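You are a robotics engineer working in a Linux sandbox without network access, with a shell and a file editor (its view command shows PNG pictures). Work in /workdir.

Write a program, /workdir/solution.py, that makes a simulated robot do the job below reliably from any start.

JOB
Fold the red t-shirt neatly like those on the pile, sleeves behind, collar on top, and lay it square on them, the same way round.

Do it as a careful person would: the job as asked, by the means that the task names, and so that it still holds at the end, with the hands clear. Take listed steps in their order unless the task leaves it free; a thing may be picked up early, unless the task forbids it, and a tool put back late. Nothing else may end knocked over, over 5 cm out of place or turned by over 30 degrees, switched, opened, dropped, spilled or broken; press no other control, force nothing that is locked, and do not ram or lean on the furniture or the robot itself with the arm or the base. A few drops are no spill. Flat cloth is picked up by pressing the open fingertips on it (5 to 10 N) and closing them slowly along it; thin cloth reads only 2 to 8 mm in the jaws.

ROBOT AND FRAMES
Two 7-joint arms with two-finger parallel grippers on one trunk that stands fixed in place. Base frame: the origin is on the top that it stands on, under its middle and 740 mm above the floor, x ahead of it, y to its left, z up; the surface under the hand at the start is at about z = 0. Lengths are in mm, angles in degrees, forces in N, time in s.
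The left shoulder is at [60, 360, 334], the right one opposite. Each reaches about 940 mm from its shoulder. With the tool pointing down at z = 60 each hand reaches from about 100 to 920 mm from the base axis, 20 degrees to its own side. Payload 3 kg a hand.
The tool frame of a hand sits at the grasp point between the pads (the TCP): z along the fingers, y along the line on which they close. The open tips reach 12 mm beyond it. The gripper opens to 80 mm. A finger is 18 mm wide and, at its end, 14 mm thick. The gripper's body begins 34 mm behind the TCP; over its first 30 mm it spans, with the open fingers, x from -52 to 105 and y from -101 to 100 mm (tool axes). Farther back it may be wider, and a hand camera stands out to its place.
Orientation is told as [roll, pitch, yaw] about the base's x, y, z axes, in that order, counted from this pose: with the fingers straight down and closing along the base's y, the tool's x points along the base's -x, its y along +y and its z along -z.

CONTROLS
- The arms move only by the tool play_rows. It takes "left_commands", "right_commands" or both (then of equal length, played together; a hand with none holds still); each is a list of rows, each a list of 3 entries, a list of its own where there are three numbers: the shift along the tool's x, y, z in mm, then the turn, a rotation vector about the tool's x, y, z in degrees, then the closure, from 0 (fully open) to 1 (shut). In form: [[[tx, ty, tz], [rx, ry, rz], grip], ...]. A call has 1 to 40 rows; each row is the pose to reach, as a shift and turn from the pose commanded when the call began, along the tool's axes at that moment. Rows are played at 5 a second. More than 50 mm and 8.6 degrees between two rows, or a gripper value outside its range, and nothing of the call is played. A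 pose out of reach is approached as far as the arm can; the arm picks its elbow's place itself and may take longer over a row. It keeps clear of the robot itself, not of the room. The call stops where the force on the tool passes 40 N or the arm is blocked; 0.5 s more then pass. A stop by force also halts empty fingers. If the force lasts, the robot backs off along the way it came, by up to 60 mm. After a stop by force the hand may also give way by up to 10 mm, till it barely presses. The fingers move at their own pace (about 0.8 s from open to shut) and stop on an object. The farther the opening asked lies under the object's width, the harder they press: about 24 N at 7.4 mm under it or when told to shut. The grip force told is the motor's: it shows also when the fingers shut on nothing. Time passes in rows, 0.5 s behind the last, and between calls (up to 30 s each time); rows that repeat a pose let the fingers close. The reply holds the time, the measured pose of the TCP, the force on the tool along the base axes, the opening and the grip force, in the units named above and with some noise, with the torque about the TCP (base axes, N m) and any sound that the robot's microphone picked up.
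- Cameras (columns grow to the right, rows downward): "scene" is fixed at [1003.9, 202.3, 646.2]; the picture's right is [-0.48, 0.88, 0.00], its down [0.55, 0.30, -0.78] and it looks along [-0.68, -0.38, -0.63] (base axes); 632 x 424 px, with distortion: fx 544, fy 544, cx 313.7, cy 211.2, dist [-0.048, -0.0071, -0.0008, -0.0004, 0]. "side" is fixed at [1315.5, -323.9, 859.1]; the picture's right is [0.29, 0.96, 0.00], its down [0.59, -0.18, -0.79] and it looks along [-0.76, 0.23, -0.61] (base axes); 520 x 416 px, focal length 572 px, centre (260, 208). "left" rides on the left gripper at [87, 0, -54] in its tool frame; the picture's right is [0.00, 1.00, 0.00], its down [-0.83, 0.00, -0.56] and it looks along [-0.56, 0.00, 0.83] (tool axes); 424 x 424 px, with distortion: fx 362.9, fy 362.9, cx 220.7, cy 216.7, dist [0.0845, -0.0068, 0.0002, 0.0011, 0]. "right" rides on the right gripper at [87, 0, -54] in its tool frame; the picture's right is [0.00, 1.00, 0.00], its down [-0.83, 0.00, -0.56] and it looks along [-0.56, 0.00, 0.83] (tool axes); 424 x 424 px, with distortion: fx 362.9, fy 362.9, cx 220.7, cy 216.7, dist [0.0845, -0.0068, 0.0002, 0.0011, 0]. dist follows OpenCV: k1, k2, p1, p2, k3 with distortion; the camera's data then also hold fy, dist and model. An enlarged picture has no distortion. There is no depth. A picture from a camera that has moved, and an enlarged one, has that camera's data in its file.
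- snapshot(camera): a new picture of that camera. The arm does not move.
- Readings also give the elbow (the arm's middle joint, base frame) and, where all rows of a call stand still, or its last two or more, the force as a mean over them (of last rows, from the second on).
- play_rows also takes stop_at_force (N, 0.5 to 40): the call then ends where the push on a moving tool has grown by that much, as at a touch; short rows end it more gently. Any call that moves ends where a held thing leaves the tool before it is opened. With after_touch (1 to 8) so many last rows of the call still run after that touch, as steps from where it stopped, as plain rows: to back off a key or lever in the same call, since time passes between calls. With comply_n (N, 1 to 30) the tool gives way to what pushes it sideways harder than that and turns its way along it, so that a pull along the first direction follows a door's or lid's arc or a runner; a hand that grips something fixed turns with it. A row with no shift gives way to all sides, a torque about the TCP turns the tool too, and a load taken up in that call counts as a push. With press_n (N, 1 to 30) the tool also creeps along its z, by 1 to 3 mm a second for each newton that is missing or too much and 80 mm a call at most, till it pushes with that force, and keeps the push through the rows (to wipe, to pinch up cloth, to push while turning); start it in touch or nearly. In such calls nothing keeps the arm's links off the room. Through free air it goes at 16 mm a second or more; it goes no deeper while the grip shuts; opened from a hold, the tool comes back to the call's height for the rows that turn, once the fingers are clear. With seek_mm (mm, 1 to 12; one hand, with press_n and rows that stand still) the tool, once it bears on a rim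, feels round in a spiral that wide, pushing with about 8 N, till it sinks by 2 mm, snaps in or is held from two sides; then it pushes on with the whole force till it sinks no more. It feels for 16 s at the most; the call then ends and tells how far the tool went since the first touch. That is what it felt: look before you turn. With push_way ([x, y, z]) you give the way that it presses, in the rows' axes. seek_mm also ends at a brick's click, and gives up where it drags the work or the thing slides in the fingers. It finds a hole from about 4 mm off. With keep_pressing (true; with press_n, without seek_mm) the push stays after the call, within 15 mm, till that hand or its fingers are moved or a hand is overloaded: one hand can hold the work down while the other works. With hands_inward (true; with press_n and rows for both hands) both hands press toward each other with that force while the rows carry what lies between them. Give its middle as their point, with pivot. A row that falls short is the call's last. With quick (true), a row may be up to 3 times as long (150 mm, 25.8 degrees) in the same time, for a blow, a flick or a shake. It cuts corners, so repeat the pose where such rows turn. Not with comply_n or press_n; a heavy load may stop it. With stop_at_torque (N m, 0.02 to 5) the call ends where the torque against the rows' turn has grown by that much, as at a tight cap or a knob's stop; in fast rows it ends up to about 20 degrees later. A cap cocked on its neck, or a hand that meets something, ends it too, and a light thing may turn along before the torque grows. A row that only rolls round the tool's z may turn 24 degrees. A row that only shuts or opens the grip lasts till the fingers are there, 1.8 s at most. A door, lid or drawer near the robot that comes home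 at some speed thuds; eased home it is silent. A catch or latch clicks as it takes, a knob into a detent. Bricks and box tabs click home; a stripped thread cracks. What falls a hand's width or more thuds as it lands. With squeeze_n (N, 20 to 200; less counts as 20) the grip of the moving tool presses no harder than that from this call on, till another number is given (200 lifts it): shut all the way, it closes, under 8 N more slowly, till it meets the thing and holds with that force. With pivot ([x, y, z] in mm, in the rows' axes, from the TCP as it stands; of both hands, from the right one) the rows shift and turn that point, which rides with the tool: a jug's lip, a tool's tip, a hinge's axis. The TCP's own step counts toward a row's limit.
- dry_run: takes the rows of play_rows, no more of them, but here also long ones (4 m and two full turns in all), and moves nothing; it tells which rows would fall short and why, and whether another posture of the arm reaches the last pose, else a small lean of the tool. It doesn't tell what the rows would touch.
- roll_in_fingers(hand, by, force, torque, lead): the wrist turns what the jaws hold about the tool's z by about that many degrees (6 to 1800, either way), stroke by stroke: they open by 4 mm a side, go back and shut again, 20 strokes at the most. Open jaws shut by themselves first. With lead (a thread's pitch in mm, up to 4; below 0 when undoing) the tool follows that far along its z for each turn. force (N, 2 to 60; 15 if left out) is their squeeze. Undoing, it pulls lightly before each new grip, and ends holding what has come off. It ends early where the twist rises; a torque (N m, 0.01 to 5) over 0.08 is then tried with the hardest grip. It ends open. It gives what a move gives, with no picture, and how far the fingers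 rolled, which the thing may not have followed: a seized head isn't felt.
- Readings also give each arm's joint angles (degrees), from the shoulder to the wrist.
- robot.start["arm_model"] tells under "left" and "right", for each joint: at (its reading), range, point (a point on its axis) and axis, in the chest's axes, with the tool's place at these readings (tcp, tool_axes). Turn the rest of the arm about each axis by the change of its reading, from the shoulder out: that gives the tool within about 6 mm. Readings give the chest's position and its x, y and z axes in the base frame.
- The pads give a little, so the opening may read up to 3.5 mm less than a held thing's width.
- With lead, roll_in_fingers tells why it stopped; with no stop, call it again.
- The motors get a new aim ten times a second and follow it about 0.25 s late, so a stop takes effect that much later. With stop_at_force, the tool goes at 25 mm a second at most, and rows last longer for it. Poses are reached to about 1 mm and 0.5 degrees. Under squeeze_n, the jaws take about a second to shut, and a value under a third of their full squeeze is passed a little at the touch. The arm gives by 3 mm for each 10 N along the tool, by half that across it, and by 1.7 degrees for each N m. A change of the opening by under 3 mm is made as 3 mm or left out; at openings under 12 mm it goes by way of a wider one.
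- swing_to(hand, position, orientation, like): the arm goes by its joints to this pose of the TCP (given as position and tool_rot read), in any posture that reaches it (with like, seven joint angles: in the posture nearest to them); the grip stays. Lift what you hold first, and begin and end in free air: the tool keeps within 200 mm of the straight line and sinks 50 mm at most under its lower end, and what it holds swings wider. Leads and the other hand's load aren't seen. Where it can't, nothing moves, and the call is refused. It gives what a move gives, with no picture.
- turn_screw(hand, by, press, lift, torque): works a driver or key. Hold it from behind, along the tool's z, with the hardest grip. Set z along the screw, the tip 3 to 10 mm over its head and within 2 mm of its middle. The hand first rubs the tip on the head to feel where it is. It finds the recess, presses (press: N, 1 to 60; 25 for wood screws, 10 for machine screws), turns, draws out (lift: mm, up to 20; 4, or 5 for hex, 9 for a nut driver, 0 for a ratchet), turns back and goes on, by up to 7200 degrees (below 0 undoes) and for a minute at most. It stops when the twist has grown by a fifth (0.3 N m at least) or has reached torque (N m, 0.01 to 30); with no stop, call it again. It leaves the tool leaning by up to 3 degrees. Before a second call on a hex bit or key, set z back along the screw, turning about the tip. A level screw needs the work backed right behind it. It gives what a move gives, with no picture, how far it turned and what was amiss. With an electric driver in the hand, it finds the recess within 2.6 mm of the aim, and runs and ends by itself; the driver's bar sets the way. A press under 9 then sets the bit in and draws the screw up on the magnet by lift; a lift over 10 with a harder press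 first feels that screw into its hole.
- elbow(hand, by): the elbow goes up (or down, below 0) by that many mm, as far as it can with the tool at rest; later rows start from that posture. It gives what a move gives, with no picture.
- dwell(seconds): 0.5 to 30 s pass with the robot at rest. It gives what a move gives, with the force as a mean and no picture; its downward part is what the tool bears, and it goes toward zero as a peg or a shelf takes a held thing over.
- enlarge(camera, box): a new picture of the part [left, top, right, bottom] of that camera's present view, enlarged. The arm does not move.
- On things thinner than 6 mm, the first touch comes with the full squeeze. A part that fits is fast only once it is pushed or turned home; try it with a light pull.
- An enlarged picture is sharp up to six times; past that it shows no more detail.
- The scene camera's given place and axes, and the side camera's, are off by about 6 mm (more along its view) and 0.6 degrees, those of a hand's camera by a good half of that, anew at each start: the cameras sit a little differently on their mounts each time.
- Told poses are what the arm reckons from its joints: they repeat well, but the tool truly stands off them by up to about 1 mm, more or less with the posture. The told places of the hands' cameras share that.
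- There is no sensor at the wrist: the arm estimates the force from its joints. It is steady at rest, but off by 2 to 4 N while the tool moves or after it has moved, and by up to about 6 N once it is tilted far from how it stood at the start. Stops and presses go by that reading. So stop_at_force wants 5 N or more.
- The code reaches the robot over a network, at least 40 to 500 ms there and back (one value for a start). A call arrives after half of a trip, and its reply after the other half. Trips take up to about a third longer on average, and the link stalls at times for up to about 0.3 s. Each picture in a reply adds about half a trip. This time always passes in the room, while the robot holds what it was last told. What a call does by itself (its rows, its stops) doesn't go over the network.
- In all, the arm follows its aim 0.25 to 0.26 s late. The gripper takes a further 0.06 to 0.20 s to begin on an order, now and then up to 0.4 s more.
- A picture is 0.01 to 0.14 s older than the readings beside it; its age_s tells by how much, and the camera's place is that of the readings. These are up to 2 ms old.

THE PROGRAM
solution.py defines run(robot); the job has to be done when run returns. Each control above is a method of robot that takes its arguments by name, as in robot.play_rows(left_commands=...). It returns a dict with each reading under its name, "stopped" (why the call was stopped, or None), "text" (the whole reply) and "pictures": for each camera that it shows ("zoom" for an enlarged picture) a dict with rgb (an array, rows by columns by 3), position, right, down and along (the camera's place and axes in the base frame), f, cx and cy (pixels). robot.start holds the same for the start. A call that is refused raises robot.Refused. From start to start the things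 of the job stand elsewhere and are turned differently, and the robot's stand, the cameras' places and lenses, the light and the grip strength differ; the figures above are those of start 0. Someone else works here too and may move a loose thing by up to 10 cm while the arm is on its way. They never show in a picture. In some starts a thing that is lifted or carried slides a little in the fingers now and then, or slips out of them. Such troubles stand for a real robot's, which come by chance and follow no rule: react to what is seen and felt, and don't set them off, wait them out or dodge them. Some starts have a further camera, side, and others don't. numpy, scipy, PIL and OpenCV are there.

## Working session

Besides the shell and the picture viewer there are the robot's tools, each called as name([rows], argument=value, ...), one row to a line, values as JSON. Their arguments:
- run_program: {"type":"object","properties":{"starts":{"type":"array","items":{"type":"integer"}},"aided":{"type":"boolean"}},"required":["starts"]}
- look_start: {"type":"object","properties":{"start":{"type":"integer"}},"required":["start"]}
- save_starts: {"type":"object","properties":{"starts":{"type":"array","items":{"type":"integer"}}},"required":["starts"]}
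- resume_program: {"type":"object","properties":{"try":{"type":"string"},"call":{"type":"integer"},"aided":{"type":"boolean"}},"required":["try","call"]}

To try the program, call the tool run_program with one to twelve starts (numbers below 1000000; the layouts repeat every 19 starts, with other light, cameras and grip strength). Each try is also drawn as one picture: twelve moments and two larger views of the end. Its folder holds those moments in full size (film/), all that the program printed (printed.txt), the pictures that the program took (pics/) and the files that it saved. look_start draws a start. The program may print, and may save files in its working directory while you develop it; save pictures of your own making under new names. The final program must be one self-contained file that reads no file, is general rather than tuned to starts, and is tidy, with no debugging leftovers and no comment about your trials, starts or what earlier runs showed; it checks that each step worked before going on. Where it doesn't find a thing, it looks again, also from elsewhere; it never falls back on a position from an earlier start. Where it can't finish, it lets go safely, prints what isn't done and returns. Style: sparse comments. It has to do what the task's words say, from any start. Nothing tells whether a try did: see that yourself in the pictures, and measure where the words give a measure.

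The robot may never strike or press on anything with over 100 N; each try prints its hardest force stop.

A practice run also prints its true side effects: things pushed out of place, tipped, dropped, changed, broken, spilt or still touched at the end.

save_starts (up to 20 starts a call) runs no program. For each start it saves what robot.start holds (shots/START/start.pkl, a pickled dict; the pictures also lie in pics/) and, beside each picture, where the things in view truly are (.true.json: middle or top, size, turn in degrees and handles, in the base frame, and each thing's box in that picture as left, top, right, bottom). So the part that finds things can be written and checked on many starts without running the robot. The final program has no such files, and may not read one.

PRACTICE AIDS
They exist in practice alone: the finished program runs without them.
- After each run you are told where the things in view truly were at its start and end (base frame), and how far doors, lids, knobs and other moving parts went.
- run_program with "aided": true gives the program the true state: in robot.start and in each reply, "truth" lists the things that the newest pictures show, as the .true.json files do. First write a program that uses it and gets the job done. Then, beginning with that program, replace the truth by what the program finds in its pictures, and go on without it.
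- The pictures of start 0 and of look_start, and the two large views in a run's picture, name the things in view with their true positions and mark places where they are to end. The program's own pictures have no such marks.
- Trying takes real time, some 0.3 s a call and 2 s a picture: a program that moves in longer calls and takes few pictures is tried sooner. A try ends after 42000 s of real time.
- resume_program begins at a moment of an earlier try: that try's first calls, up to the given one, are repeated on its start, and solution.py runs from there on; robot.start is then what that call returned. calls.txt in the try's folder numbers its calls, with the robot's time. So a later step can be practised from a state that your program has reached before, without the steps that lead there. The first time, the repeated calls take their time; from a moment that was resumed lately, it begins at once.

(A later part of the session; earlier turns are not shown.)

```bash
cd /workdir && cat src/p3_shirt.py src/p4_plan.py
```

```text
# The flat shirt: across and up from the middle of its hem, in mm.
HEM, ARMPIT, CUFF_LOW, CUFF_TOP, SEAM, NECK, COLLAR, NAPE = HALF_PATTERN = np.array(
    [[158, 0], [159, 255], [204, 243], [249, 340], [137, 401], [63, 429], [52, 437], [20, 427]], float)
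MIRROR = np.array([-1.0, 1.0])
PATTERN = np.vstack([HALF_PATTERN, HALF_PATTERN[::-1] * MIRROR])
EDGE, EDGE_NORMALS = resampled(PATTERN, 8.0)
# From above, the pile looks this much smaller than it is.
ROUNDED_EDGES = np.array([8.0, 11.0])


class Frame:
    """Place and direction of a shirt on the table; angle is the way from hem to collar."""

    def __init__(self, origin, angle):
        self.origin, self.angle = np.asarray(origin, float), angle
        self.up, self.across = way(angle), way(np.asarray(angle) - 90)

    def __getitem__(self, index):
        return Frame(self.origin[index], np.asarray(self.angle)[index])

    def place(self, points):
        points = np.asarray(points, float)
        return self.origin + points[..., :1] * self.across + points[..., 1:2] * self.up

    def local(self, points):
        shift = np.asarray(points)[..., :2] - self.origin
        return np.stack([shift @ self.across, shift @ self.up], -1)

    def sides(self, mask, up):
        """Where the mask begins and ends across, that far up."""
        cells = self.local(GRID[mask])
        return np.percentile(cells[np.argsort(abs(cells[:, 1] - up))[:400], 0], [0, 100])

    def ends(self, mask, across):
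        """Where the mask begins and ends lengthwise, that far across."""
        return Frame(self.origin, self.angle + 90).sides(mask, -across)


def facing_out(points, mask):
    """The two points in the order left, right as seen from the cloth."""
    points = np.array(points)
    outward = way(heading(points[1] - points[0]) + 90)
    return points if (points[0] - GRID[mask].mean(0)) @ outward > 0 else points[::-1]


def edge_frame(points, mask):
    """The frame midway between two points of the border that looks into the cloth."""
    left, right = facing_out(points, mask)
    return Frame((left + right) / 2, heading(right - left) - 90)


class Shape:
    def __init__(self, mask):
        self.border, self.normals = outline(mask)
        self.tree, self.depth = cKDTree(self.border), depth_in(mask)


class Fit(Frame):
    """The pattern laid on the part of an outline that follows it."""

    def __init__(self, shape, origin, angle):
        border, normals = shape.border, shape.normals
        for reach in (16, 12, 9, 7, 7):
            super().__init__(origin, angle)
            edge = self.place(EDGE)
            distance, nearest = shape.tree.query(edge)
            facing = (normals[nearest] * (self.place(EDGE_NORMALS) - origin)).sum(1) > 0.85
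            use = facing & (distance < reach)
            if use.sum() < 8:
                break
            middle, n = edge[use].mean(0), normals[nearest[use]]
            arms = edge[use] - middle
            system = np.c_[n, (arms[:, 0] * n[:, 1] - arms[:, 1] * n[:, 0]) / 100]
            error = ((border[nearest[use]] - edge[use]) * n).sum(1)
            step = np.linalg.solve(system.T @ system + 0.5 * np.eye(3), system.T @ error)
            angle = angle + np.degrees(step[2] / 100)
            origin = Frame(middle + step[:2], angle).place(-self.local(middle))
        self.on_edge = facing & (distance < 10)
        self.cover = sample(shape.depth, edge, -99)
        self.score = (facing * np.exp(-(distance / 7) ** 2)).mean()

    def shows(self, point, radius):
        """Share of the pattern's edge round that point, or its mirror image if less, which lies on the outline."""
        return min(self.on_edge[length(EDGE - np.multiply(point, side)) < radius].mean() for side in (1, MIRROR))

    def shows_hem(self):
        corners = self.shows(HEM, 60)
        return self.shows([0, 0], 100) > 0.5 and corners > 0.7 and self.score > 0.33 or self.shows([158, 90], 80) > 0.8 and self.score > 0.42

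    def shoulder_reach(self, side):
        """How far out from the collar the outline follows that shoulder."""
        shoulder = (EDGE[:, 1] > SEAM[1] - 10) & (side * EDGE[:, 0] > NECK[0])
        return abs(EDGE[shoulder & ~self.on_edge, 0]).min(initial=SEAM[0] + 14) - 14


def fit_pattern(mask):
    shape = Shape(mask)
    border, normals, middle = shape.border, shape.normals, shape.border.mean(0)
    centre = np.array([0, COLLAR[1] / 2])
    peaks = []
    for angle in range(0, 360, 3):
        turned = Frame([0, 0], angle)
        i, j = np.nonzero(normals @ turned.place(EDGE_NORMALS).T > 0.97)
        shifts = border[i] - middle - turned.place(EDGE - centre)[j]
        votes = np.histogram2d(*shifts.T, bins=100, range=[[-300, 300]] * 2)[0]
        votes = cv2.GaussianBlur(votes, (0, 0), 1.0)
        cell = np.array(np.unravel_index(votes.argmax(), votes.shape))
        peaks.append((votes.max(), angle, middle + cell * 6 - 297 - turned.place(centre)))
    peaks.sort(key=lambda peak: -peak[0])
    fits = [Fit(shape, origin, angle) for _, angle, origin in peaks[:40]]
    return sorted(fits, key=lambda fit: -fit.score)


def refit(mask, fit):
    """The fit after a fold, which may have shifted the shirt."""
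    near = Fit(Shape(mask), fit.origin, fit.angle)
    shifted = next((other for other in fit_pattern(mask) if abs(wrap(other.angle - fit.angle)) < 30), near)
    return shifted if shifted.score > near.score + 0.15 else near


def hem_corners(mask, fits):
    corners = tips(mask)[0]
    for fit in fits:
        wanted = fit.place([HEM, HEM * MIRROR])
        found = corners[length(corners - wanted[:, None]).argmin(1)]
        plausible = length(found - wanted).max() < 70 and 240 < length(found[0] - found[1]) < 335
        if fit.shows_hem() or plausible and fit.score > 0.37:
            return found if plausible else wanted
    return straight_hem(mask)


def straight_hem(mask):
    """Two corners with a straight edge between them and a shirt's length and width of cloth behind it."""
    border, options = outline(mask)[0], []
    for pair in itertools.combinations(tips(mask)[0], 2):
        span, edge = length(pair[0] - pair[1]), edge_frame(pair, mask)
        depths = edge.local(border)[:, 1]
        if 205 < span < 330 and depths.min() > -23 and 345 < depths.max() < 432:
            dent = max(edge.ends(mask, x)[0] for x in np.linspace(-0.4, 0.4, 9) * span)
            near, far = edge.sides(mask, 80), edge.sides(mask, 160)
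            if dent < 20 and 245 < np.ptp(near) < 320 and np.ptp(far) < 325 and abs(far.mean()) < 40:
                options.append((dent - depths.min() - span / 10, np.array(pair)))
    return min(options, key=lambda option: option[0], default=[0, None])[1]


def shoulder_points(mask, fits):
    for fit in fits:
        across = np.array([side * fit.shoulder_reach(side) for side in (-1, 1)])
        points = np.c_[across, np.interp(abs(across), *np.transpose([NECK, SEAM]))]
        if (fit.score > max(0.21, 0.85 * fits[0].score) and fit.shows([0, NAPE[1]], 70) > 0.55 and np.ptp(across) > 180
                and sample(mask, fit.place(points - [0, 20])).all()):
            return fit.place(points)


def lies_flat(mask, fit):
    border = fit.local(outline(mask)[0])
    beyond = np.array([-cv2.pointPolygonTest(PATTERN.astype(np.float32), point, True) for point in border.tolist()])
    body = abs(EDGE[:, 0]) < 135
    return (fit.shows([158, 125], 95) > 0.8 and fit.shows([95, 415], 50) > 0.6
            and fit.cover[body].min() > -34 and fit.cover[body & (EDGE[:, 1] > 200)].min() > -20
            and beyond[abs(border[:, 1] - 300) > 100].max() < 16
            and min(np.ptp(fit.sides(mask, up)) for up in (50, 120, 190)) > 298
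            and abs(fit.sides(mask, CUFF_TOP[1])).min() > 178)


class Packet(Frame):
    """The rectangle round a folded shirt: the origin is the middle of the end away from the collar."""

    def __init__(self, mask, angle=None):
        border, normals = outline(mask)
        turn = np.degrees(np.angle(((normals @ [1, 1j]) ** 4).sum())) / 4
        if angle is None:
            angle = turn + 90 * (np.ptp(border @ way(turn)) < np.ptp(border @ way(turn + 90)))
            along = GRID[mask] @ way(angle)
            angle += 180 * ((along > along.max() - 16).sum() > (along < along.min() + 16).sum())
        turned = Frame([0, 0], wrap(angle + wrap(turn - angle, 90)))
        low, high = turned.local(border).min(0), turned.local(border).max(0)
        super().__init__(turned.place([(low[0] + high[0]) / 2, low[1]]), turned.angle)
        self.size = high - low
        self.middle = self.place([0, self.size[1] / 2])
        self.corners = self.place(self.size * np.array([[-0.5, 0], [0.5, 0], [0.5, 1], [-0.5, 1]]))
        self.mask, self.fullness = mask, area(mask) / self.size.prod()

    def bulge(self):
        """How far anything sticks out at a side, past its usual width or the line between its rounded ends."""
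        halves = abs(np.array([self.sides(self.mask, up) for up in np.linspace(0.1, 0.85, 14) * self.size[1]]))
        chords = np.linspace(halves[:2].max(0), halves[-2:].max(0), len(halves)) + 3
        return (halves - np.minimum(chords, np.median(halves, axis=0))).max()

    def collar_offset(self):
        """How far the collar's notch in the top end lies off the middle; infinite if there is none."""
        across = np.arange(-88, 89, 4)
        tops = np.lib.stride_tricks.sliding_window_view([self.ends(self.mask, x)[1] for x in across], 25)
        best = (tops[:, [0, 1, -2, -1]].mean(1) - tops[:, 5:-5].mean(1)).argmax()
        rise = min(top[:4].max() - top[4:13].min() for top in (tops[best], tops[best, ::-1]))
        return abs(across[12 + best]) if rise > 3 else np.inf

    def overhang(self, mask):
        """The shift by which the rectangle has to move to cover the mask."""
        cells = np.vstack([self.local(GRID[morph(mask, cv2.MORPH_OPEN, 6)]) - [0, self.size[1] / 2], [0, 0]])
        ahead, behind = (np.maximum(far - self.size / 2 - 6, 0) for far in (cells.max(0), -cells.min(0)))
        return self.place(ahead - behind) - self.origin


# A track lists (x, y, z, heading of the closing line) from the pinch, where that heading points into the cloth,
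# to the release, and last the point where the open fingers leave the cloth.
TOUCH, LET_GO, PILE_TOP = 14.0, 21.0, 42.0


def waypoint(xy, z, closing):
    xy = np.asarray(xy, float)
    return np.stack(np.broadcast_arrays(xy[..., 0], xy[..., 1], z, closing), -1)


def track(*waypoints, brush=16.0):
    waypoints = np.broadcast_arrays(*waypoints)
    onward = unit((waypoints[-1] - waypoints[-2]) * [1, 1, 0, 0])
    return np.stack([*waypoints, waypoints[-1] + brush * onward], -2)


def hand_choices(tracks):
    close = len(tracks) == 2 and length(tracks[0][..., :2] - tracks[1][..., :2]).min() < 200
    for hands in itertools.permutations(HANDS, len(tracks)):
        for turns in [(90, -90)] if close else itertools.product((-90, 90), repeat=len(tracks)):
            poses, twist = {}, 0
            for hand, turn, path in zip(hands, turns, tracks):
                pose = np.concatenate([path + [0, 0, 0, turn], np.zeros(path.shape[:-1] + (3,))], -1)
                off = (pose[..., YAW] - easy_yaw(hand, pose)).mean(-1)
                pose[..., YAW] += (wrap(off) - off)[..., None]
                poses[hand], twist = leaned(hand, changed(pose, pitch=-4 * close)), twist + abs(wrap(off))
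            yield poses, 40 - twist / 20


def assign_hands(tracks):
    """The margin of the best way to share the tracks among the hands, and their poses."""
    def rated(poses, limit):
        return min(room(poses).min(), limit), poses, limit

    rough = sorted(itertools.starmap(rated, hand_choices(tracks)), key=lambda choice: -choice[0])
    fine = [rated(eased(poses), limit) for margin, poses, limit in rough[:3] if margin > rough[0][0] - 45]
    return max(fine, key=lambda choice: choice[0])[:2]


def best_room(tracks, fine=False):
    choices = list(hand_choices(tracks))
    rooms = np.array([np.minimum(room(poses).min(-1), limit) for poses, limit in choices])
    if fine:
        hopeful = (rooms > np.maximum(rooms.max(0) - 30, -90)) & (rooms.max(0) < 15) & (rooms >= np.sort(rooms, axis=0)[-3:][0])
        for i, (poses, _) in enumerate(choices):
            rooms[i, hopeful[i]] = room(eased({h: p[hopeful[i]] for h, p in poses.items()})).min(-1)
    return rooms.max(0)


def pinch_tracks(frame, points):
    closing = frame.angle + heading(points[0] - points[1])
    return [np.stack([waypoint(frame.place(point), z, closing) for z in (TOUCH, 220)], -2) for point in points]


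def pinch_room(frame, fine, edges):
    return np.min([best_room(pinch_tracks(frame, points), fine) for points in edges], axis=0)


def swapping_room(frame, points):
    """Margin of a pinch at the two points, whichever hand takes which."""
    rooms = np.array([room(poses).min(-1) for poses, _ in hand_choices(pinch_tracks(frame, points))])
    return np.min([choices.max(0) for choices in np.split(rooms, 2)], axis=0)


def fold_track(frame, start, end, gap, last, steps=8, brush=45.0):
    """Turns the cloth over in an arc, so that the point under the inner finger goes from start to end."""
    shift = np.subtract(end, start)
    rise = max(0.36 * length(shift), 28)
    closing = frame.angle + 90 * np.round(heading(shift) / 90) - 90
    arc = [waypoint(frame.place(start + shift * (1 - np.cos(t)) / 2), TOUCH + (last - TOUCH) * t / np.pi + rise * np.sin(t), closing)
           for t in np.linspace(0, np.pi, steps + 1)[1:]]
    return track(waypoint(frame.place(start) - gap / 2 * way(closing), TOUCH, closing), *arc, brush=brush)


def halving_room(frame, fine=False):
    """Side by side, the hands only work well towards the robot."""
    tracks = [fold_track(frame, (x, 385), (x, 22), 30, 32, steps=2, brush=25) for x in (-78, 78)]
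    return np.minimum(best_room(tracks, fine), 3 * (40 - abs(wrap(frame.angle + 22))))


def folding_room(frame, fine=False):
    sides = [best_room([fold_track(frame, (side * 130, 25), (side * 36, 25), 28, LET_GO, steps=1),
                        fold_track(frame, (side * 175, 337), (side * 20, 337), 28, LET_GO, steps=1)], fine) for side in (1, -1)]
    return np.min([*sides, halving_room(frame, fine) + (10 if fine else 22)], axis=0)


def rim_of(polygon):
    return np.vstack([polygon, resampled(polygon, 50)[0]])


def placements(clearance, footprint, angles, keep=2400):
    """Frames in which the footprint lies best on the free table, and its clearance in each."""
    spots = GRID[::8, ::8][clearance[::8, ::8] > 0.55 * clearance.max()]
    spots, angles = np.repeat(spots, len(angles), axis=0), np.tile(angles, len(spots))
    frames = Frame(Frame(spots, angles).place(-footprint.mean(0)), angles)
    clear = sample(clearance, frames[:, None].place(rim_of(footprint)), -99).min(1)
    best = np.argsort(-np.minimum(clear, 25) + np.random.default_rng(0).random(len(clear)))[:keep]
    return frames[best], clear[best]


def hang_tracks(frame, point, closing, drop, run, level=0.0):
    """Lifts one point and lays the cloth out behind it, so that the point ends at the frame's origin."""
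    turned = closing + wrap(frame.angle - closing, 180)
    start = frame.place([0, -run - 20])
    return [track(waypoint(point, level + TOUCH, closing), waypoint(point, level + 200, closing), waypoint((point + start) / 2, drop + 20, turned),
                  waypoint(start, drop + 20, turned), waypoint(frame.place([0, -0.55 * run]), 0.55 * drop, turned),
                  waypoint(frame.origin, LET_GO, turned))]


def spread_tracks(frame, points, drop, run, flip, stretch=0.0, slack=0.0):
    """Lifts two points, left and right as seen from the cloth, and lays the cloth out behind the frame's origin."""
    middle, across = np.mean(points, 0), points[1] - points[0]
    before = heading(across) - 90
    after = before + wrap(frame.angle + 180 * (not flip) - before)
    start = frame.place([0, -run - 25])
    tracks = []
    for side, point in zip((-1, 1), points):
        def held(centre, z, share):
            angle = before + share * (after - before)
            return waypoint(centre + side * way(angle + 90) * (length(across) + stretch) / 2, z, angle)
        rising = [held(middle + s * (start - middle), (0.5 + 0.5 * s ** 0.5) * (drop + 35), s) for s in (0, 0.25, 0.5, 0.75, 1)]
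        sinking = [held(frame.place([0, -back * run]), max(height * (drop - slack), LET_GO), 1)
                   for back, height in ((0.6, 0.56), (0.18, 0.14), (0, 0))]
        tracks.append(track(waypoint(point, TOUCH, before), *rising, *sinking))
    return tracks


def slide_track(clearance, packet, middle, angle):
    """The way of the packet's middle to its new place that keeps it best on the free table."""
    share = np.linspace(0, 1, 13)
    roomy = GRID.reshape(-1, 2)[clearance.argmax()] - (packet.middle + middle) / 2
    rim = Frame(packet.middle, packet.angle).local(rim_of(packet.corners))
    options = []
    for bulge, turning in itertools.product((0, 0.4, 0.8), ((0, 1), (0, 0.6), (0, 0.3), (0.25, 0.6), (0.4, 1))):
        places = packet.middle + np.outer(share, middle - packet.middle) + np.outer(np.sin(np.pi * share), bulge * roomy)
        angles = packet.angle + np.interp(share, turning, (0, wrap(angle - packet.angle)))
        clear = sample(clearance, Frame(places[:, None], angles[:, None]).place(rim), -99).min(1)
        options.append((np.minimum(clear, 15).sum() - 20 * bulge + 10 * np.ptp(turning), waypoint(places, TOUCH, angles)))
    return max(options, key=lambda option: option[0])[1]


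def drag_track(packet, pile, bite, gap):
    """Draws the packet by its folded edge from behind the pile onto it, so high that it hardly rubs on the pile's edge."""
    angle = packet.angle + wrap(pile.angle - packet.angle)
    ramp = [(pile.size[1] + ahead, z) for ahead, z in ((63, 105), (8, 130), (-77, 165), (-127, 150))]
    landing = ((pile.size[1] - packet.size[1]) / 2 + bite - 5, PILE_TOP + 33)
    return track(waypoint(packet.place([0, bite - gap / 2]), TOUCH + 3, packet.angle), waypoint(packet.place([0, bite + 5]), 75, packet.angle),
                 *(waypoint(pile.place([0, up]), z, angle) for up, z in ramp + [landing]))
```

```bash
cd /workdir && cat src/p5_skills.py src/p6_spread.py
```

```text
class Eyes:
    """Finds things with the hand cameras and keeps a map of the free table."""

    def __init__(self, robot, arms):
        self.robot, self.arms = robot, arms
        self.free, self.known = np.zeros((2,) + GRID.shape[:2], bool)
        self.clearance, self.pile, self.places = None, None, {}
        self.errors = {h: np.zeros(2) for h in HANDS}

    def snap(self, hand, level=4.0):
        picture = dict(self.robot.snapshot(camera=hand)["pictures"][hand])
        picture["cx"], picture["cy"] = self.errors[hand] + [picture["cx"], picture["cy"]]
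        return View(picture, level)

    def calibrate(self):
        views = []
        for yaw in (-130, 10):
            goals = {h: changed(PARK[h], yaw=yaw * SIDE[h], pitch=34) for h in HANDS}
            for h, pose in goals.items():
                pose[:3] = [430, 260 * SIDE[h], 620] - axes(pose) @ CAMERA
            if not self.arms.travel(goals):
                return
            views.append({h: self.snap(h) for h in HANDS})
        self.errors = {h: aiming_error(views[0][h], views[1][h]) for h in HANDS}

    def look(self, target, height=650.0, level=4.0):
        """Looks down on the target with whichever hand does that best."""
        yaw, pitch, away = (v.ravel() for v in np.meshgrid(np.arange(-180, 180, 15.0), [34, 26, 18, 10], [1, 0.92]))
        options = []
        for hand in HANDS:
            poses = changed(np.tile(PARK[hand], (len(yaw), 1)), yaw=yaw, pitch=pitch)
            frames = axes(poses)
            poses[:, :3] = [*target, 0] - frames @ [-0.49, 0, 0.87] * (height * away)[:, None] - frames @ CAMERA
            effort = abs(yaw - self.arms.pose[hand][YAW]) / 10 + abs(yaw - easy_yaw(hand, poses)) / 20
            score = np.minimum(room({hand: poses}), 40) - 0.6 * abs(pitch - 34) - 150 * (1 - away) - effort
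            options.append((score.max(), hand, poses[score.argmax()]))
        for _, hand, pose in sorted(options, key=lambda option: -option[0]):
            if self.arms.travel({hand: pose}):
                view = self.snap(hand, level)
                if level < 20:
                    self.map_table(view)
                return view
        raise Failed("the arms cannot get to a place to look from")

    def map_table(self, view):
        sure, covered = morph(view.seen, cv2.MORPH_ERODE, 20), morph(view.shirt, cv2.MORPH_DILATE, 30)
        bare = view.wood & ~morph(view.pile, cv2.MORPH_DILATE, 24)
        self.free = np.where(sure & ~covered, bare, self.free | sure & ~self.known)
        self.known |= sure
        self.clearance = depth_in(largest(morph(~morph(~self.free, cv2.MORPH_OPEN, 10), cv2.MORPH_OPEN, 60)))

    def clear(self, points):
        """How far (mm) all the points keep from the border of the free table."""
        return sample(self.clearance, points, -99).min(-1)

    def survey(self):
        """Looks over the table for its free part, the shirt and the pile."""
        sizes = {"shirt": LEAST_AREA, "pile": LEAST_AREA}
        self.places = {}
        for count, spot in enumerate(([420, 200], [250, -100], [480, -420], [650, 0], [600, 450], [250, -600], [250, 600])):
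            view = self.look(spot)
            for name in sizes:
                mask = getattr(view, name)
                if area(mask) > sizes[name]:
                    sizes[name], self.places[name] = area(mask), middle_of(mask)
            if count >= 2 and len(self.places) == 2:
                return
        raise Failed("the " + " and the ".join(name for name in sizes if name not in self.places) + " cannot be found")

    def find(self, name, height=650.0, level=4.0):
        """A view that shows all of the shirt or the pile."""
        for attempt in range(5):
            view = self.look(self.places[name] + 40 * (attempt > 1) * way(120 * attempt), height if attempt < 2 else 680, level)
            mask = getattr(view, name)
            if area(mask) < LEAST_AREA:
                self.survey()
                continue
            self.places[name] = middle_of(mask)
            if view.shows_all(mask) or attempt == 4:
                return view
        raise Failed(f"the {name} cannot be found")

    def measure_pile(self):
        self.pile = Packet(self.find("pile", 480, PILE_TOP - 8).pile)
        return self.pile


class Hands(Arms):
    """Handles cloth."""

    def press(self, hands, force):
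        """Lowers the hands from just above the cloth till they push with that force."""
        idle = {h: np.clip(self.reading[h + "_ft_force"][Z], 0, 3) for h in hands}
        for rows in (5, 3, 3, 5, 5):
            before = {h: self.pose[h][Z] for h in hands}
            self.play({h: [self.pose[h]] * rows for h in hands}, press_n=float(force + max(idle[h] for h in hands)))
            pushes = {h: (self.reading[h + "_ft_force"][Z] - idle[h]) / force for h in hands}
            hands = [h for h in hands if pushes[h] < (0.62 if before[h] - self.pose[h][Z] > 0.6 else 0.4)
                     and f"({h} hand)" not in self.reading["text"]]
            if not hands:
                break

    def pinch(self, poses, inwards, gap):
        """Closes on the cloth so that the inner finger stays where it is."""
        if not self.play({h: [changed(p, z=p[Z] + up, gap=gap) for up in (62, 42, 28, 19, 13, 9)] for h, p in poses.items()}):
            return False
        self.press(list(poses), 7)
        rows = {h: [changed(self.pose[h] + np.r_[share * inwards[h] * gap / 2, up, np.zeros(4)], gap=(1 - share) * gap)
                    for share, up in ((0.25, 0), (0.5, 0), (0.75, 0.3), (1, 0.8), (1.2, 2.5), (1.3, 6))] for h in poses}
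        if not self.play(rows):
            self.play({h: np.array(r[1:]) + [0, 0, 1, 0, 0, 0, 0] for h, r in rows.items()})
        return True

    def grasp(self, poses, inwards, gap):
        """Pinches with the hands; one that comes up empty tries again with a deeper bite."""
        for deeper in (0, 8, 16):
            if not self.pinch({h: p + np.r_[inwards[h] * deeper / 2, np.zeros(5)] for h, p in poses.items()}, inwards, gap + deeper):
                break
            poses = {h: p for h, p in poses.items() if not self.holds(h)}
            if not poses:
                return True
            self.let_go({h: -inwards[h] * gap / 2 for h in poses}, gap)
        return False

    def let_go(self, onward, gap):
        """Opens so that the finger behind stays where it is, brushes onward and lifts the hands off."""
        rows = {}
        for h, step in onward.items():
            first = unit(step) * gap / 2
            stages = [(share * first, 0, share) for share in (0.4, 0.7, 1)] + [(first + share * (step - first), 1, 1) for share in (0.4, 0.8)]
            rows[h] = [changed(self.pose[h] + np.r_[shift, up, np.zeros(4)], gap=share * gap)
                       for shift, up, share in stages + [(step, up, 1) for up in (8, 25, 50, 70, 76)]]
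        self.play(rows)

    def tauten(self, paths):
        """Draws the hands apart to the paths' span, or narrows the paths if the cloth is taut before."""
        outward = {h: np.r_[unit((p[1] - paths[OTHER[h]][1])[:2]), np.zeros(5)] for h, p in paths.items()}

        def missing():
            return sum((p[1] - self.pose[h]) @ outward[h] for h, p in paths.items()) / 2

        if missing() > 6:
            self.follow({h: [changed(self.pose[h], z=70)] for h in paths})
            if not self.play({h: self.pose[h] + np.outer([0.5, 1], missing() * outward[h]) for h in paths}, stop_at_force=5):
                return {h: p - (missing() + 2) * outward[h] for h, p in paths.items()}
        return paths

    def approach(self, poses, gap):
        goals = {h: changed(p, z=p[Z] + HOVER - TOUCH, gap=gap) for h, p in poses.items()}
        arrived = self.travel(goals)
        if self.flipped():
            arrived = self.travel(goals)
        self.lift_elbows()
        return arrived

    def carry(self, tracks, gap, speed, shake_at=0):
        """Pinches the cloth at the tracks' starts, takes it along them and lets go."""
        paths = assign_hands(tracks)[1]
        inwards = {h: way(t[0, 3]) for h, t in zip(paths, tracks)}
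        starts = {h: p[0] for h, p in paths.items()}
        if not self.approach(starts, gap):
            return False
        if not self.grasp(starts, inwards, gap):
            self.let_go({h: np.zeros(2) for h in paths}, gap)
            return False
        if len(paths) == 2:
            paths = self.tauten(paths)
        done = not shake_at or self.follow({h: p[1:shake_at + 1] for h, p in paths.items()})
        if done and shake_at:
            self.play({h: [changed(self.pose[h], z=self.pose[h][Z] - dip) for dip in (80, 0, 80, 0)] for h in paths}, quick=True)
        done = self.follow({h: p[shake_at + 1:-1] for h, p in paths.items()}, speed) and done
        if any(self.holds(h) and self.pose[h][Z] > p[-1, Z] + 60 for h, p in paths.items()):
            self.follow({h: [changed(p[-2], z=p[-2, Z] + 15)] for h, p in paths.items()}, 150)
        done = done and all(self.holds(h) for h in paths)
        self.released = [self.pose[h][:2] for h in paths]
        self.let_go({h: p[-1, :2] - p[-2, :2] for h, p in paths.items()}, gap)
        return done

    def slide(self, path, force):
        """Presses the open fingertips on folded cloth, side by side if possible, and slides it along."""
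        choices = [assign_hands([path + [0, 0, 0, turn]]) for turn in (90, 0)]
        (hand, poses), = choices[int(choices[0][0] < min(5, choices[1][0]))][1].items()
        poses = changed(poses, gap=80)
        if not (self.approach({hand: poses[0]}, 80) and self.follow({hand: [changed(poses[0], z=poses[0, Z] + 21)]}, 90)):
            return False
        self.press([hand], force)
        done = self.play(self.timed({hand: changed(poses[1:], z=self.pose[hand][Z])}, 110), press_n=force)
        self.follow({hand: [changed(self.pose[hand], z=self.pose[hand][Z] + HOVER - TOUCH)]})
        return done

    def smooth(self, spots):
        """Presses the fingertips on the cloth at each spot and spreads them."""
        (hand, poses), = assign_hands([spots])[1].items()
        arrived = self.approach({hand: poses[0]}, 44)
        for pose in changed(poses, gap=44):
            if arrived and self.follow({hand: [changed(pose, z=pose[Z] + up) for up in (60, 21)]}, 120):
                self.press([hand], 5)
                stages = ((53, 0), (62, 0), (71, 0.5), (80, 1), (80, 2), (80, 8), (80, 30), (80, 60))
                self.play({hand: [changed(self.pose[hand], z=self.pose[hand][Z] + up, gap=gap) for gap, up in stages]})


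class Spreader:
    """Opens the crumpled shirt by lifting it and laying it out, again and again."""

    def __init__(self, eyes, hands):
        self.eyes, self.hands = eyes, hands
        self.history, self.misses = [], 0

    def choose(self, footprint, makers, afterwards, angles=np.arange(-180, 180, 7.5)):
        """The best of the makers' tracks that lays the footprint on the free table, and its middle there; or None."""
        def rate(make, frames, clear, later, fine):
            tracks = make(frames)
            reach = best_room(tracks, fine)
            rooms = np.minimum([reach, later, clear], 25)
            if not fine:
                rooms[:2] = np.maximum(rooms[:2], 15 + 0.25 * rooms[:2])
            turn = abs(tracks[0][:, -1, 3] - tracks[0][:, 0, 3])
            barred = fine & ((reach < -3) | (rooms.min(0) < -7)) | (turn > 140)
            return rooms.min(0) + 0.3 * rooms.mean(0) - turn / 30 - 1000 * barred

        frames, clear = placements(self.eyes.clearance, footprint, angles)
        later = afterwards(frames, False)
        options = []
        for make in makers:
            few = np.argsort(-rate(make, frames, clear, later, False))[:80]
            scores = rate(make, frames[few], clear[few], afterwards(frames[few], True), True)
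            frame = frames[few[scores.argmax()]]
            options.append((scores.max(), make(frame), frame.place(footprint.mean(0))))
        score, *plan = max(options, key=lambda option: option[0])
        return plan if score > -500 else None

    def on_table(self, points):
        return self.eyes.clear(np.atleast_2d(points)) > 30

    def grip(self, mask, points, depth=14):
        """The nearest points that deep in the cloth where the fingers come down on the free table."""
        return well_inside(mask & (self.eyes.clearance > 35 - depth), points, depth)

    def hang(self, point, closing, drop, level=0.0):
        for run, turns in itertools.product((drop, drop - 70, drop - 140), ((0,), (45, -45, 90))):
            footprint = np.array([[0, 40], [100, -160], [90, 90 - run], [0, -run], [-90, 90 - run], [-100, -160]], float)
            makers = [functools.partial(hang_tracks, point=point, closing=closing + wrap(turn + 50 * self.misses, 180),
                                        drop=drop, run=run, level=level) for turn in turns]
            plan = self.choose(footprint, makers, functools.partial(pinch_room, edges=np.array([[[0, 0], [0, -run]]])))
            if plan:
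                return plan

    def hang_by_tip(self, mask, tip):
        inside = inward(mask, tip)
        point = self.grip(mask, tip + (20 + 5 * self.misses + 8 * (not self.history)) * inside, 11)
        return self.on_table(point) and self.hang(point, heading(inside), 510 if self.history else 450)

    def take_off_pile(self, mask):
        pile = self.eyes.pile
        point = well_inside(mask, pile.place([0, 0.7 * pile.size[1]]), 25)
        return sample(depth_in(pile.mask), point) > 25 and self.hang(point, pile.angle + 180, 450, PILE_TOP + 10)

    def spread(self, points, drop, foot, stretch=0.0):
        """Hangs the cloth from two points and lays it out anywhere."""
        half = (length(points[1] - points[0]) + stretch) / 2 + 10
        for run in drop + 40 * (foot > 150) - np.array([0, 60, 120]):
            footprint = np.array([[half, 40], [foot, -run], [-foot, -run], [-half, 40]])
            makers = [functools.partial(spread_tracks, points=points, drop=drop, run=run, flip=flip, stretch=stretch) for flip in (0, 1)]
            edges = 0.9 * footprint[[[0, 1], [2, 3]] if foot < 150 else [[1, 2]], :]
            plan = self.on_table(points) and self.choose(footprint, makers, functools.partial(pinch_room, edges=edges))
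            if plan:
                return plan

    def spread_tips(self, mask, pair, drop, foot):
        points = self.grip(mask, [tip + (22 + 5 * self.misses) * inward(mask, tip) for tip in pair], 11)
        return self.spread(facing_out(points, mask), drop, foot)

    def hem_grip(self, mask, corners):
        """Where to pinch the hem, and how far to stretch it."""
        edge, half = edge_frame(corners, mask), length(corners[0] - corners[1]) / 2 - 17
        points = edge.place([[x, edge.ends(mask, x)[0] + 16 + 4 * self.misses] for x in (half, -half)])
        return self.grip(mask, points), np.clip(2 * (HEM[0] - 20 - half), 0, 100)

    def lay_flat(self, points, stretch, flip, short):
        """Holds the shirt by its hem and lays it face down where it can be folded."""
        run = 452 - short
        footprint = [0, 30] - np.clip(PATTERN, [-195, 0], [195, run + 30]) + (PATTERN[:, 1:] == 0) * [0, 12]
        make = functools.partial(spread_tracks, points=points, drop=402, run=run, flip=flip, stretch=stretch)
        return self.on_table(points) and self.choose(
            footprint, [make], lambda frame, fine: folding_room(Frame(frame.place([0, 30]), frame.angle + 180), fine), np.arange(116, 200, 4))

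    def swap_hands(self, points, stretch, flip):
        """Sets the hem down, face down, where either hand can take either corner."""
        half = (length(points[1] - points[0]) + stretch) / 2
        footprint = np.array([[half + 17, 40], [180, -200], [-180, -200], [-half - 17, 40]])
        make = functools.partial(spread_tracks, points=points, drop=360, run=150, flip=flip, stretch=stretch, slack=250)
        return self.on_table(points) and self.choose(
            footprint, [make], lambda frame, _: swapping_room(frame, np.array([[half, 0], [-half, 0]])), np.r_[-110:-69:5, 70:111:5])

    def spread_shoulders(self, mask, points):
        inside = (20 + 4 * self.misses) * edge_frame(points, mask).up
        return self.spread(self.grip(mask, facing_out(points, mask) + inside), 395, 160)

    def corner_pairs(self, mask, corners, fullness):
        """Pairs of corners that may bound an edge of the shirt, other than the edge held last."""
        first, second = self.hands.released
        away = abs((corners - first) @ way(heading(second - first) + 90))
        border, pairs = outline(mask)[0], []
        for i, j in itertools.combinations(range(len(corners)), 2):
            span, depth = length(corners[i] - corners[j]), max(away[i], away[j])
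            if 230 < span < 540 and depth > 0.75 * away.max():
                beside = (border - corners[i]) @ way(heading(corners[j] - corners[i]) + 90)
                slack = min(beside.max(), -beside.min()) + max(0, 300 - span)
                pairs.append((400 * (fullness[i] + fullness[j]) + 0.4 * slack - 0.3 * depth, i, j))
        return [corners[[i, j]] for _, i, j in sorted(pairs)[:3]]

    def moves(self, view, fits):
        """Names and plans of the moves that may open the shirt further, the most promising first."""
        mask, history = view.shirt, self.history
        corners, fullness = tips(mask)
        held = [corners[length(corners - point).argmin()] for point in self.hands.released if history]
        swapped = history[-1:] == ["swap"] and len(held) == 2 and 240 < length(held[0] - held[1]) < 350
        hem, shoulders = held if swapped else hem_corners(mask, fits), shoulder_points(mask, fits)
        if hem is not None and history[-2:] != ["hem"] * 2 and (len(history) < 4 or set(history[-4:]) - {"hem", "swap"}):
            grip = *self.hem_grip(mask, hem), view.face_up() and not swapped
            yield "hem", self.lay_flat(*grip, 0) or self.lay_flat(*grip, 25)
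            yield "swap", not swapped and self.swap_hands(*grip)
            yield "hem", self.lay_flat(*grip, 50)
        if shoulders is not None and history[-2:] != ["shoulders"] * 2 and (history or fits[0].score > 0.4):
            yield "shoulders", self.spread_shoulders(mask, shoulders)
        if len(held) == 2 and history[-2:] != ["corners"] * 2:
            for pair in self.corner_pairs(mask, corners, fullness):
                yield "corners", self.spread_tips(mask, pair, 400, 160)
        if len(held) == 1 and history != ["hang"]:
            far = corners[length(corners - held[0]).argmax()]
            if length(far - held[0]) > 400:
                yield "ends", self.spread_tips(mask, [held[0], far], 340, 110)
        yield "hang", self.take_off_pile(mask)
        start = held[-1] if held else middle_of(view.motif if area(view.motif) > 300 else mask)
        for i in np.argsort(150 * fullness - length(corners - start)):
            yield "hang", self.hang_by_tip(mask, corners[i])

    def ready(self, view, fit):
        body = fit.place(rim_of(np.clip(PATTERN, [-170, 0], [170, COLLAR[1]])))
        return lies_flat(view.shirt, fit) and not view.face_up() and self.eyes.clear(body) > 2 and folding_room(fit[None], True) > -15

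    def spread_out(self, limit=24):
        """Works till the shirt lies flat and face down where it can be folded."""
        for _ in range(limit):
            view = self.eyes.find("shirt")
            fits = fit_pattern(view.shirt)
            for fit in fits:
                if fit.score > 0.8 * fits[0].score and abs(wrap(fit.angle - fits[0].angle)) < 1.3 and self.ready(view, fit):
                    return view, fit
            feasible = (move for move in self.moves(view, fits) if move[1])
            tried = list(itertools.islice(feasible, 1 + self.misses // 2))
            if not tried:
                raise Untidy("the shirt lies out of reach")
            name, (tracks, middle) = tried[-1]
            gap = min((30 if self.history else 46) + 8 * self.misses, 60)
            shake_at = {"hang": 2, "swap": 0, "hem": 0}.get(name, 4)
            if self.hands.carry(tracks, gap, 220, shake_at):
                self.history.append(name)
                self.eyes.places["shirt"], self.misses = middle, 0
            else:
                self.misses = (self.misses + 1) % 6
        raise Untidy("the shirt could not be spread out")
```

```bash
cd /workdir && cat src/p7_job.py; cat w/t76.py; cat w/t75.py
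```

```text
class Job:
    def __init__(self, robot):
        self.hands = Hands(robot)
        self.eyes = Eyes(robot, self.hands)
        self.size, self.lenience = None, 0.0

    def measure(self, angle, height=480.0, level=12.0):
        """The folded shirt, turned about by that angle; once the motif shows, it marks the end away from the collar."""
        view = self.eyes.find("shirt", height, level)
        if area(view.chest()) > 800:
            angle = heading(GRID[view.shirt].mean(0) - GRID[view.chest()].mean(0))
        return view, Packet(view.shirt, angle)

    def side_tracks(self, mask, fit, side, gap):
        """Tracks that fold one side in by its hem corner and its sleeve."""
        half, tracks = self.size[0] / 2 - 2, []
        for up, outside in ((min(fit.ends(mask, side * 130)[0], 25) + 26, 15), (CUFF_TOP[1] - 3, 4)):
            other, reach = abs(fit.sides(mask & (self.eyes.clearance > outside + 6), up))[::side]
            if reach < 135:
                raise Untidy("a side of the shirt slipped while it was folded")
            crease = half - np.clip(other - half + 5, -3, 8) * (other < 135)
            grip, loop = reach + outside - gap, np.interp(reach, [175, 240], [2, 16])
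            height = 29 if up > ARMPIT[1] and other < 135 else 24
            tracks.append(fold_track(fit, (side * grip, up), (side * (2 * crease + loop - grip), up), gap, height))
        return tracks

    def fold_sides(self, view, fit):
        for side in (1, -1):
            for gap in (44, 50, 56):
                self.hands.carry(self.side_tracks(view.shirt, fit, side, gap), gap, 120)
                view = self.eyes.find("shirt", 600, 8)
                fit = refit(view.shirt, fit)
                strip = Packet(view.shirt, fit.angle)
                reach = max(abs(fit.sides(view.shirt, up))[::side][1] for up in range(50, 400, 40))
                if reach < self.size[0] / 2 + 32 or strip.size[0] < self.size[0] + 35:
                    break
            else:
                raise Untidy("a side of the shirt could not be folded in")
        return strip

    def check_strip(self, strip):
        if abs(strip.size[0] - self.size[0]) > 27 or abs(strip.size[1] - COLLAR[1] + 10) > 30 or strip.fullness < 0.82:
            raise Untidy("the sides are not folded straight")

    def make_room(self, strip):
        """Slides the strip a little, if need be, to where both hands can fold it."""
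        self.check_strip(strip)
        if halving_room(strip[None], True) > -2 and self.eyes.clear(rim_of(strip.corners)) > 0:
            return strip
        x, y, turn = (v.ravel() for v in np.mgrid[-100:101:25, -100:101:25, -24:25:8])
        frames = Frame(Frame(strip.middle + np.c_[x, y], strip.angle + turn).place([0, -strip.size[1] / 2]), strip.angle + turn)
        clear = self.eyes.clear(frames[:, None].place(rim_of(strip.local(strip.corners))))
        best = (np.minimum(np.minimum(halving_room(frames, True), clear + 5), 20) - np.hypot(x, y) / 30 - abs(turn) / 5).argmax()
        if x[best] or y[best] or turn[best]:
            strip = self.slide(strip, strip.middle + [x[best], y[best]], frames.angle[best], 600)[1]
            self.check_strip(strip)
        return strip

    def half_tracks(self, strip, gap):
        """Tracks that fold the collar end over the hem, the shoulders held a little apart."""
        mask, top = strip.mask, strip.size[1]
        crease = top - self.size[1] - 8
        high, low = strip.sides(mask, top - 50), strip.sides(mask, 40)
        moves = []
        for side in (-1, 1):
            x = high.mean() + side * max(68, np.ptp(high) / 2 - 17)
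            grip = strip.ends(mask, x)[1] - gap - 3
            moves.append([(x, grip), (x + 3 * side + low.mean() - high.mean(), 2 * crease - grip - 2)])
        brush = np.clip(self.eyes.clear(strip.place(moves)[:, 1]) - 22, gap / 2, 35)
        return [fold_track(strip, start, end, gap, 33, brush=brush) for start, end in moves]

    def checked(self, view, packet):
        """The packet, if it is as large as those on the pile, square and smooth, chest up, with the collar in the middle."""
        neck = length((packet.local(GRID) - [0, packet.size[1]]) / [68, 78]) < 1
        if abs(packet.size - self.size - 2).max() > 19 or packet.fullness < 0.86 or packet.bulge() > 9 + self.lenience:
            raise Untidy("the folded shirt is not square")
        if packet.collar_offset() > 16 + 4 * self.lenience or area(view.chest()) < 600:
            raise Untidy("the collar does not show in the middle")
        if view.roughness(~neck & (depth_in(view.shirt) > 14)) > 3.7 + self.lenience or view.roughness(neck) > 9 + self.lenience:
            raise Untidy("the folded shirt is creased")
        return packet

    def halve(self, strip):
        for gap in (30, 38, 46):
            strip = self.make_room(strip)
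            if self.hands.carry(self.half_tracks(strip, gap), gap, 150):
                self.eyes.places["shirt"] = strip.place([0, self.size[1] / 2])
            view, packet = self.measure(strip.angle + 180)
            if packet.size[1] < 0.9 * strip.size[1]:
                return self.checked(view, packet)
            strip = Packet(view.shirt, strip.angle)
        raise Untidy("the shirt could not be folded in half")

    def slide(self, packet, middle, angle, height=480.0):
        if self.hands.slide(slide_track(self.eyes.clearance, packet, middle, angle), 9):
            self.eyes.places["shirt"] = middle
        return self.measure(angle, height)

    def line_up(self, packet):
        """Slides the packet behind the pile's collar end, turned like the pile."""
        for _ in range(5):
            pile = self.eyes.measure_pile()
            middle = pile.place([0, pile.size[1] + 50 + packet.size[1] / 2])
            off = abs(pile.local(packet.middle) - pile.local(middle))
            if off[0] < 12 and off[1] < 25 and abs(wrap(packet.angle - pile.angle)) < 5:
                return packet
            packet = self.checked(*self.slide(packet, middle, pile.angle))
        raise Untidy("the folded shirt could not be lined up with the pile")

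    def stack(self, packet):
        for bite in (24, 30, 36):
            packet, pile = self.line_up(packet), self.eyes.pile
            if self.hands.carry([drag_track(packet, pile, bite, bite + 10)], bite + 10, 120):
                self.eyes.places["shirt"] = pile.middle
                return
            view, packet = self.measure(pile.angle)
            if length(packet.middle - pile.middle) < self.size[1]:
                return
            self.checked(view, packet)
        raise Untidy("the folded shirt could not be picked up")

    def square_up(self):
        """Smooths the shirt on the pile and nudges it till their edges agree."""
        pile, z = self.eyes.pile, PILE_TOP + TOUCH + 2
        packet = self.measure(pile.angle, 480, PILE_TOP + 12)[1]
        if length(packet.middle - pile.middle) < 40 and packet.size[0] < self.size[0] + 11:
            self.hands.smooth(waypoint(packet.place([[0, 75], [0, 150]]), z, packet.angle + 90))
        for tolerance in (18, 19, 20, 22):
            view, packet = self.measure(pile.angle, 480, PILE_TOP + 12)
            self.checked(view, packet)
            middle = pile.middle + 2 * pile.up + pile.overhang(View(view.picture, PILE_TOP - 8).pile_rim)
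            shift, turn = middle - packet.middle, wrap(pile.angle - packet.angle)
            border = Frame(middle, pile.angle).local(outline(packet.mask)[0])
            if abs([-border.min(0), border.max(0)] - self.size / 2).max() < tolerance and abs(turn) < 8:
                return
            if length(shift) > 70:
                break
            self.hands.slide(np.linspace(waypoint(packet.middle, z, packet.angle), waypoint(middle + 5 * unit(shift), z, packet.angle + turn), 4), 5)
        raise Untidy("the shirt does not lie square on the pile")

    def work(self, attempts=7):
        self.eyes.calibrate()
        self.eyes.survey()
        self.size = self.eyes.measure_pile().size + ROUNDED_EDGES
        for attempt in range(attempts):
            self.lenience = attempt / 3
            try:
                strip = self.fold_sides(*Spreader(self.eyes, self.hands).spread_out())
                self.stack(self.halve(strip))
                return self.square_up()
            except Untidy:
                if attempt == attempts - 1:
                    raise

    def withdraw(self):
        hands = self.hands
        with contextlib.suppress(hands.robot.Refused):
            if min(pose[GAP] for pose in hands.pose.values()) < 20:
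                hands.play({h: [changed(pose, gap=max(pose[GAP], 30))] for h, pose in hands.pose.items()})
            hands.travel({})


def run(robot):
    job = Job(robot)
    try:
        job.work()
    except (Failed, robot.Refused) as reason:
        print(f"Not done: the red shirt does not lie neatly folded on the pile ({reason}).")
    finally:
        job.withdraw()
exec(open('/workdir/w/lib.py').read())
num=lambda f:int(f.split('/')[-1].split('_')[0]); T=[]
for s,k,rel in ((192,205,[290,130]),(173,174,[290,90])):
    class Rb: start=pickle.load(open('/workdir/shots/2/start.pkl','rb'))
    j=Job(Rb); fs=sorted([f for f in glob.glob(f'/workdir/runs/032_start{s}/pics/*.png') if f.endswith(('right.png','left.png')) and 0<num(f)<=k],key=num)[4:]
    for i,f in enumerate(fs):
        p=loadpic(f)
        if i==3: j.eyes.pile=Packet(View(p,34).pile); continue
        v=View(p,4 if p['position'][2]>540 else 12); j.eyes.map_table(v)
    sp=Spreader(j.eyes,j.hands); sp.history=['hang','hang']; j.hands.released=[np.array(rel,float)]
    name,(tracks,mid)=next(m for m in sp.moves(v,fit_pattern(v.shirt)) if m[1])
    paths=assign_hands(tracks)[1]; im=v.rgb[:,:,::-1].copy(); im[abs(j.eyes.clearance)<1.5]=(0,255,255)
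    pile=(abs(Frame([647,-268],136).local(GRID))<[94,114]).all(-1); dp=depth_in(pile); im[abs(dp)<1.5]=(255,255,255)
    for h,P in paths.items():
        cv2.polylines(im,[px(P[-4:])],False,(0,255,0),1)
        Q=np.vstack([np.linspace(a,b,12) for a,b in zip(P[-4:-1],P[-3:])])
        for nm,pts in (('finger',[[x,y,z] for x in(-9,9) for y in(-14,14,30) for z in (12,-10)]),('body',[[x,y,-34] for x in(-52,0,50,105) for y in(-100,-50,0,50,100)])):
            W=Q[:,None,:3]+np.einsum('nij,mj->nmi',axes(Q),np.array(pts,float)); low=W[...,2]<44
            if low.any(): print(s,name,h,nm,'deepest in pile %.0f'%sample(dp,W[low]).max(),'lowest z %.0f'%W[...,2].min())
        print('  ',h,P[-3:].round().tolist(),'clear',sample(j.eyes.clearance,P[-3:]).round())
    T.append(crop(im,[450,-130],400,500))
tile(T,2)
exec(open('/workdir/w/lib.py').read())
class Rb: start=pickle.load(open('/workdir/shots/0/start.pkl','rb'))
j=Job(Rb); j.size=np.array([188.,227]); R=[]
num=lambda f:int(f.split('/')[-1].split('_')[0])
for d in sorted(glob.glob('/workdir/runs/03[012]_start*')):
    fs=sorted([f for f in glob.glob(d+'/pics/*.png') if f.endswith(('right.png','left.png'))],key=num)[9:]
    for i,f in enumerate(fs):
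        p=loadpic(f)
        if p['position'][2]>560: continue
        v=View(p,12)
        if not v.shows_all(v.shirt) or area(v.chest())<300 or area(v.shirt)>62000: continue
        last=f==fs[-1] and '173' not in d
        if not last and area(v.shirt)>47000: continue
        z=54 if last else 12
        v=View(p,z); k=Packet(v.shirt,heading(GRID[v.shirt].mean(0)-GRID[v.chest()].mean(0)))
        if not last:
            try: j.checked(v,k)
            except Untidy: continue
        g=-sample(depth_in(k.mask),k.corners)
        y,x=np.mgrid[135:-135:-1.35,-135:135:1.35]; im=ortho([p],Frame(k.middle,k.angle).place(np.dstack([x,y])),z)
        R.append(dict(tag=d.split('/')[-1].replace('_start',':')+':'+str(num(f)),last=last,g=g,full=k.fullness,size=k.size,im=im))
pickle.dump(R,open('/workdir/w/corners.pkl','wb'))
for last in (0,1):
    Q=[r for r in R if r['last']==last]
    print(last,len(Q),'bottom',np.sort([r['g'][:2].max() for r in Q]).round()[-16:],'top',np.sort([r['g'][2:].max() for r in Q]).round()[-16:])
    print('   full',np.sort([r['full'] for r in Q]).round(3)[:14],'width',np.sort([r['size'][0] for r in Q]).round()[-12:])
R.sort(key=lambda r:-r['g'].max()); T=[]
for r in R[:24]:
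    im=r['im']; im=np.clip(im*(190/np.median(im[80:130,60:140,2])),0,255).astype(np.uint8)
    cv2.putText(im,r['tag']+' END'*r['last'],(2,12),0,.45,(255,255,255),1); cv2.putText(im,str(r['g'].round().astype(int))+' %.2f'%r['full'],(2,196),0,.42,(255,255,255),1); T.append(im)
tile(T,8)
```

```bash
cd /workdir && cat w/lib.py | head -50; python3 - <<'E'
import pickle,numpy as np
R=pickle.load(open('/workdir/w/corners.pkl','rb'))
for r in sorted(R,key=lambda r:-r['g'].max())[:22]: print(r['tag'],r['last'],r['g'].round(),round(r['full'],3),r['size'].round())
print(len(R))
E
```

```text
import glob,json,sys,re,pickle
exec(''.join(open(f).read() for f in sorted(glob.glob('/workdir/src/p[0-9]*.py'))))
def loadpic(f):
    p=json.load(open(f[:-4]+'.json'))
    p={k:(np.array(v) if isinstance(v,list) else v) for k,v in p.items()}
    p['rgb']=cv2.imread(f)[:,:,::-1].copy()
    return p
def px(p,k=1): return np.round((np.asarray(p)[...,:2]-ORIGIN)[...,::-1]/CELL*k).astype(np.int32)
def tile(tiles,cols,name='/workdir/w/a.jpg'):
    tiles=list(tiles)
    while len(tiles)%cols: tiles.append(tiles[0]*0)
    cv2.imwrite(name,np.vstack([np.hstack(tiles[i:i+cols]) for i in range(0,len(tiles),cols)]),[1,92])
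def crop(im,c,half,size):
    x,y=px(c); h=int(half/CELL)
    im=cv2.copyMakeBorder(im,h,h,h,h,0)
    return cv2.resize(im[y:y+2*h,x:x+2*h],(size,size),interpolation=cv2.INTER_AREA if size<2*h else cv2.INTER_CUBIC)
def look(run,s,k): return pickle.load(open(f'/workdir/runs/{run}_start{s}/o{k:02d}.pkl','rb'))
def ortho(pics,g,z=4.0):
    g=np.dstack([g,np.full(g.shape[:2],z)]); im=None
    for p in pics:
        uv=np.nan_to_num(project(p,g),nan=-9).astype(np.float32)-.5
        r=cv2.remap(np.ascontiguousarray(p['rgb']),uv[...,0],uv[...,1],cv2.INTER_CUBIC)
        ok=(uv>1).all(-1)&(uv[...,0]<p['rgb'].shape[1]-2)&(uv[...,1]<p['rgb'].shape[0]-2)
        if im is None: im=r
        else: im[ok]=r[ok]
    return im[:,:,::-1].copy()
def job_at(run,s,k):
    o=look(run,s,k)
    class Rb: start=pickle.load(open(f'/workdir/shots/{int(s)%19}/start.pkl','rb'))
    j=Job(Rb); v=View(o['pic'],o['level'])
    j.eyes.free=np.unpackbits(o['free'])[:GRID.shape[0]*GRID.shape[1]].reshape(GRID.shape[:2])>0; j.eyes.known[:]=True
    j.eyes.places=o.get('places',{}); j.eyes.map_table(v); j.hands.released=o['released']
    j.sp=Spreader(j.eyes,j.hands); j.sp.history=o['history']; j.size=np.array([188.,227])
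    b=[t for t in (o['all'] or []) if 'blue t' in t['name']]
    F=Frame(b[0]['centre'][:2],b[0]['yaw']+90) if b else Frame(j.eyes.places['pile'],90+45*(int(s)%19 in(2,10,18)))
    j.eyes.pile=Packet((abs(F.local(GRID))<[90,108]).all(-1),F.angle)
    return j,v,o
030:143:183 True [16. 11. 20. 34.] 0.862 [202. 231.]
032:158:188 True [34. 19. 11. 20.] 0.873 [211. 225.]
030:138:148 False [ 4. 10. 34. 16.] 0.883 [194. 218.]
031:155:124 False [10.  7. 32. 13.] 0.895 [188. 230.]
032:157:373 False [17.  5. 19. 32.] 0.891 [208. 233.]
031:150:223 False [10.  7. 23. 32.] 0.874 [201. 233.]
031:150:210 False [11.  7. 21. 32.] 0.884 [199. 230.]
030:138:161 False [ 7. 13. 31. 17.] 0.868 [195. 218.]
032:158:144 False [ 8. 13. 16. 28.] 0.888 [207. 236.]
030:136:139 False [ 4.  6. 27. 20.] 0.901 [207. 223.]
030:135:320 False [13. 15. 27. 21.] 0.864 [196. 236.]
031:145:117 False [ 6.  7. 14. 26.] 0.883 [188. 220.]
030:136:128 False [ 7.  7. 26. 23.] 0.897 [207. 226.]
030:138:311 False [10.  7. 26. 12.] 0.903 [186. 226.]
032:160:251 False [ 7.  9. 25. 15.] 0.915 [199. 234.]
031:156:348 False [12.  7. 25. 21.] 0.899 [200. 224.]
032:158:133 False [ 6. 11. 14. 25.] 0.898 [198. 229.]
031:147:405 False [ 9.  6. 14. 25.] 0.887 [194. 227.]
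031:147:389 False [ 8.  7. 17. 25.] 0.883 [197. 230.]
031:154:463 False [ 9.  8. 18. 25.] 0.887 [195. 227.]
031:152:405 False [ 7.  5. 17. 25.] 0.901 [190. 225.]
031:150:357 False [ 7.  8. 25. 11.] 0.895 [185. 226.]
116
```

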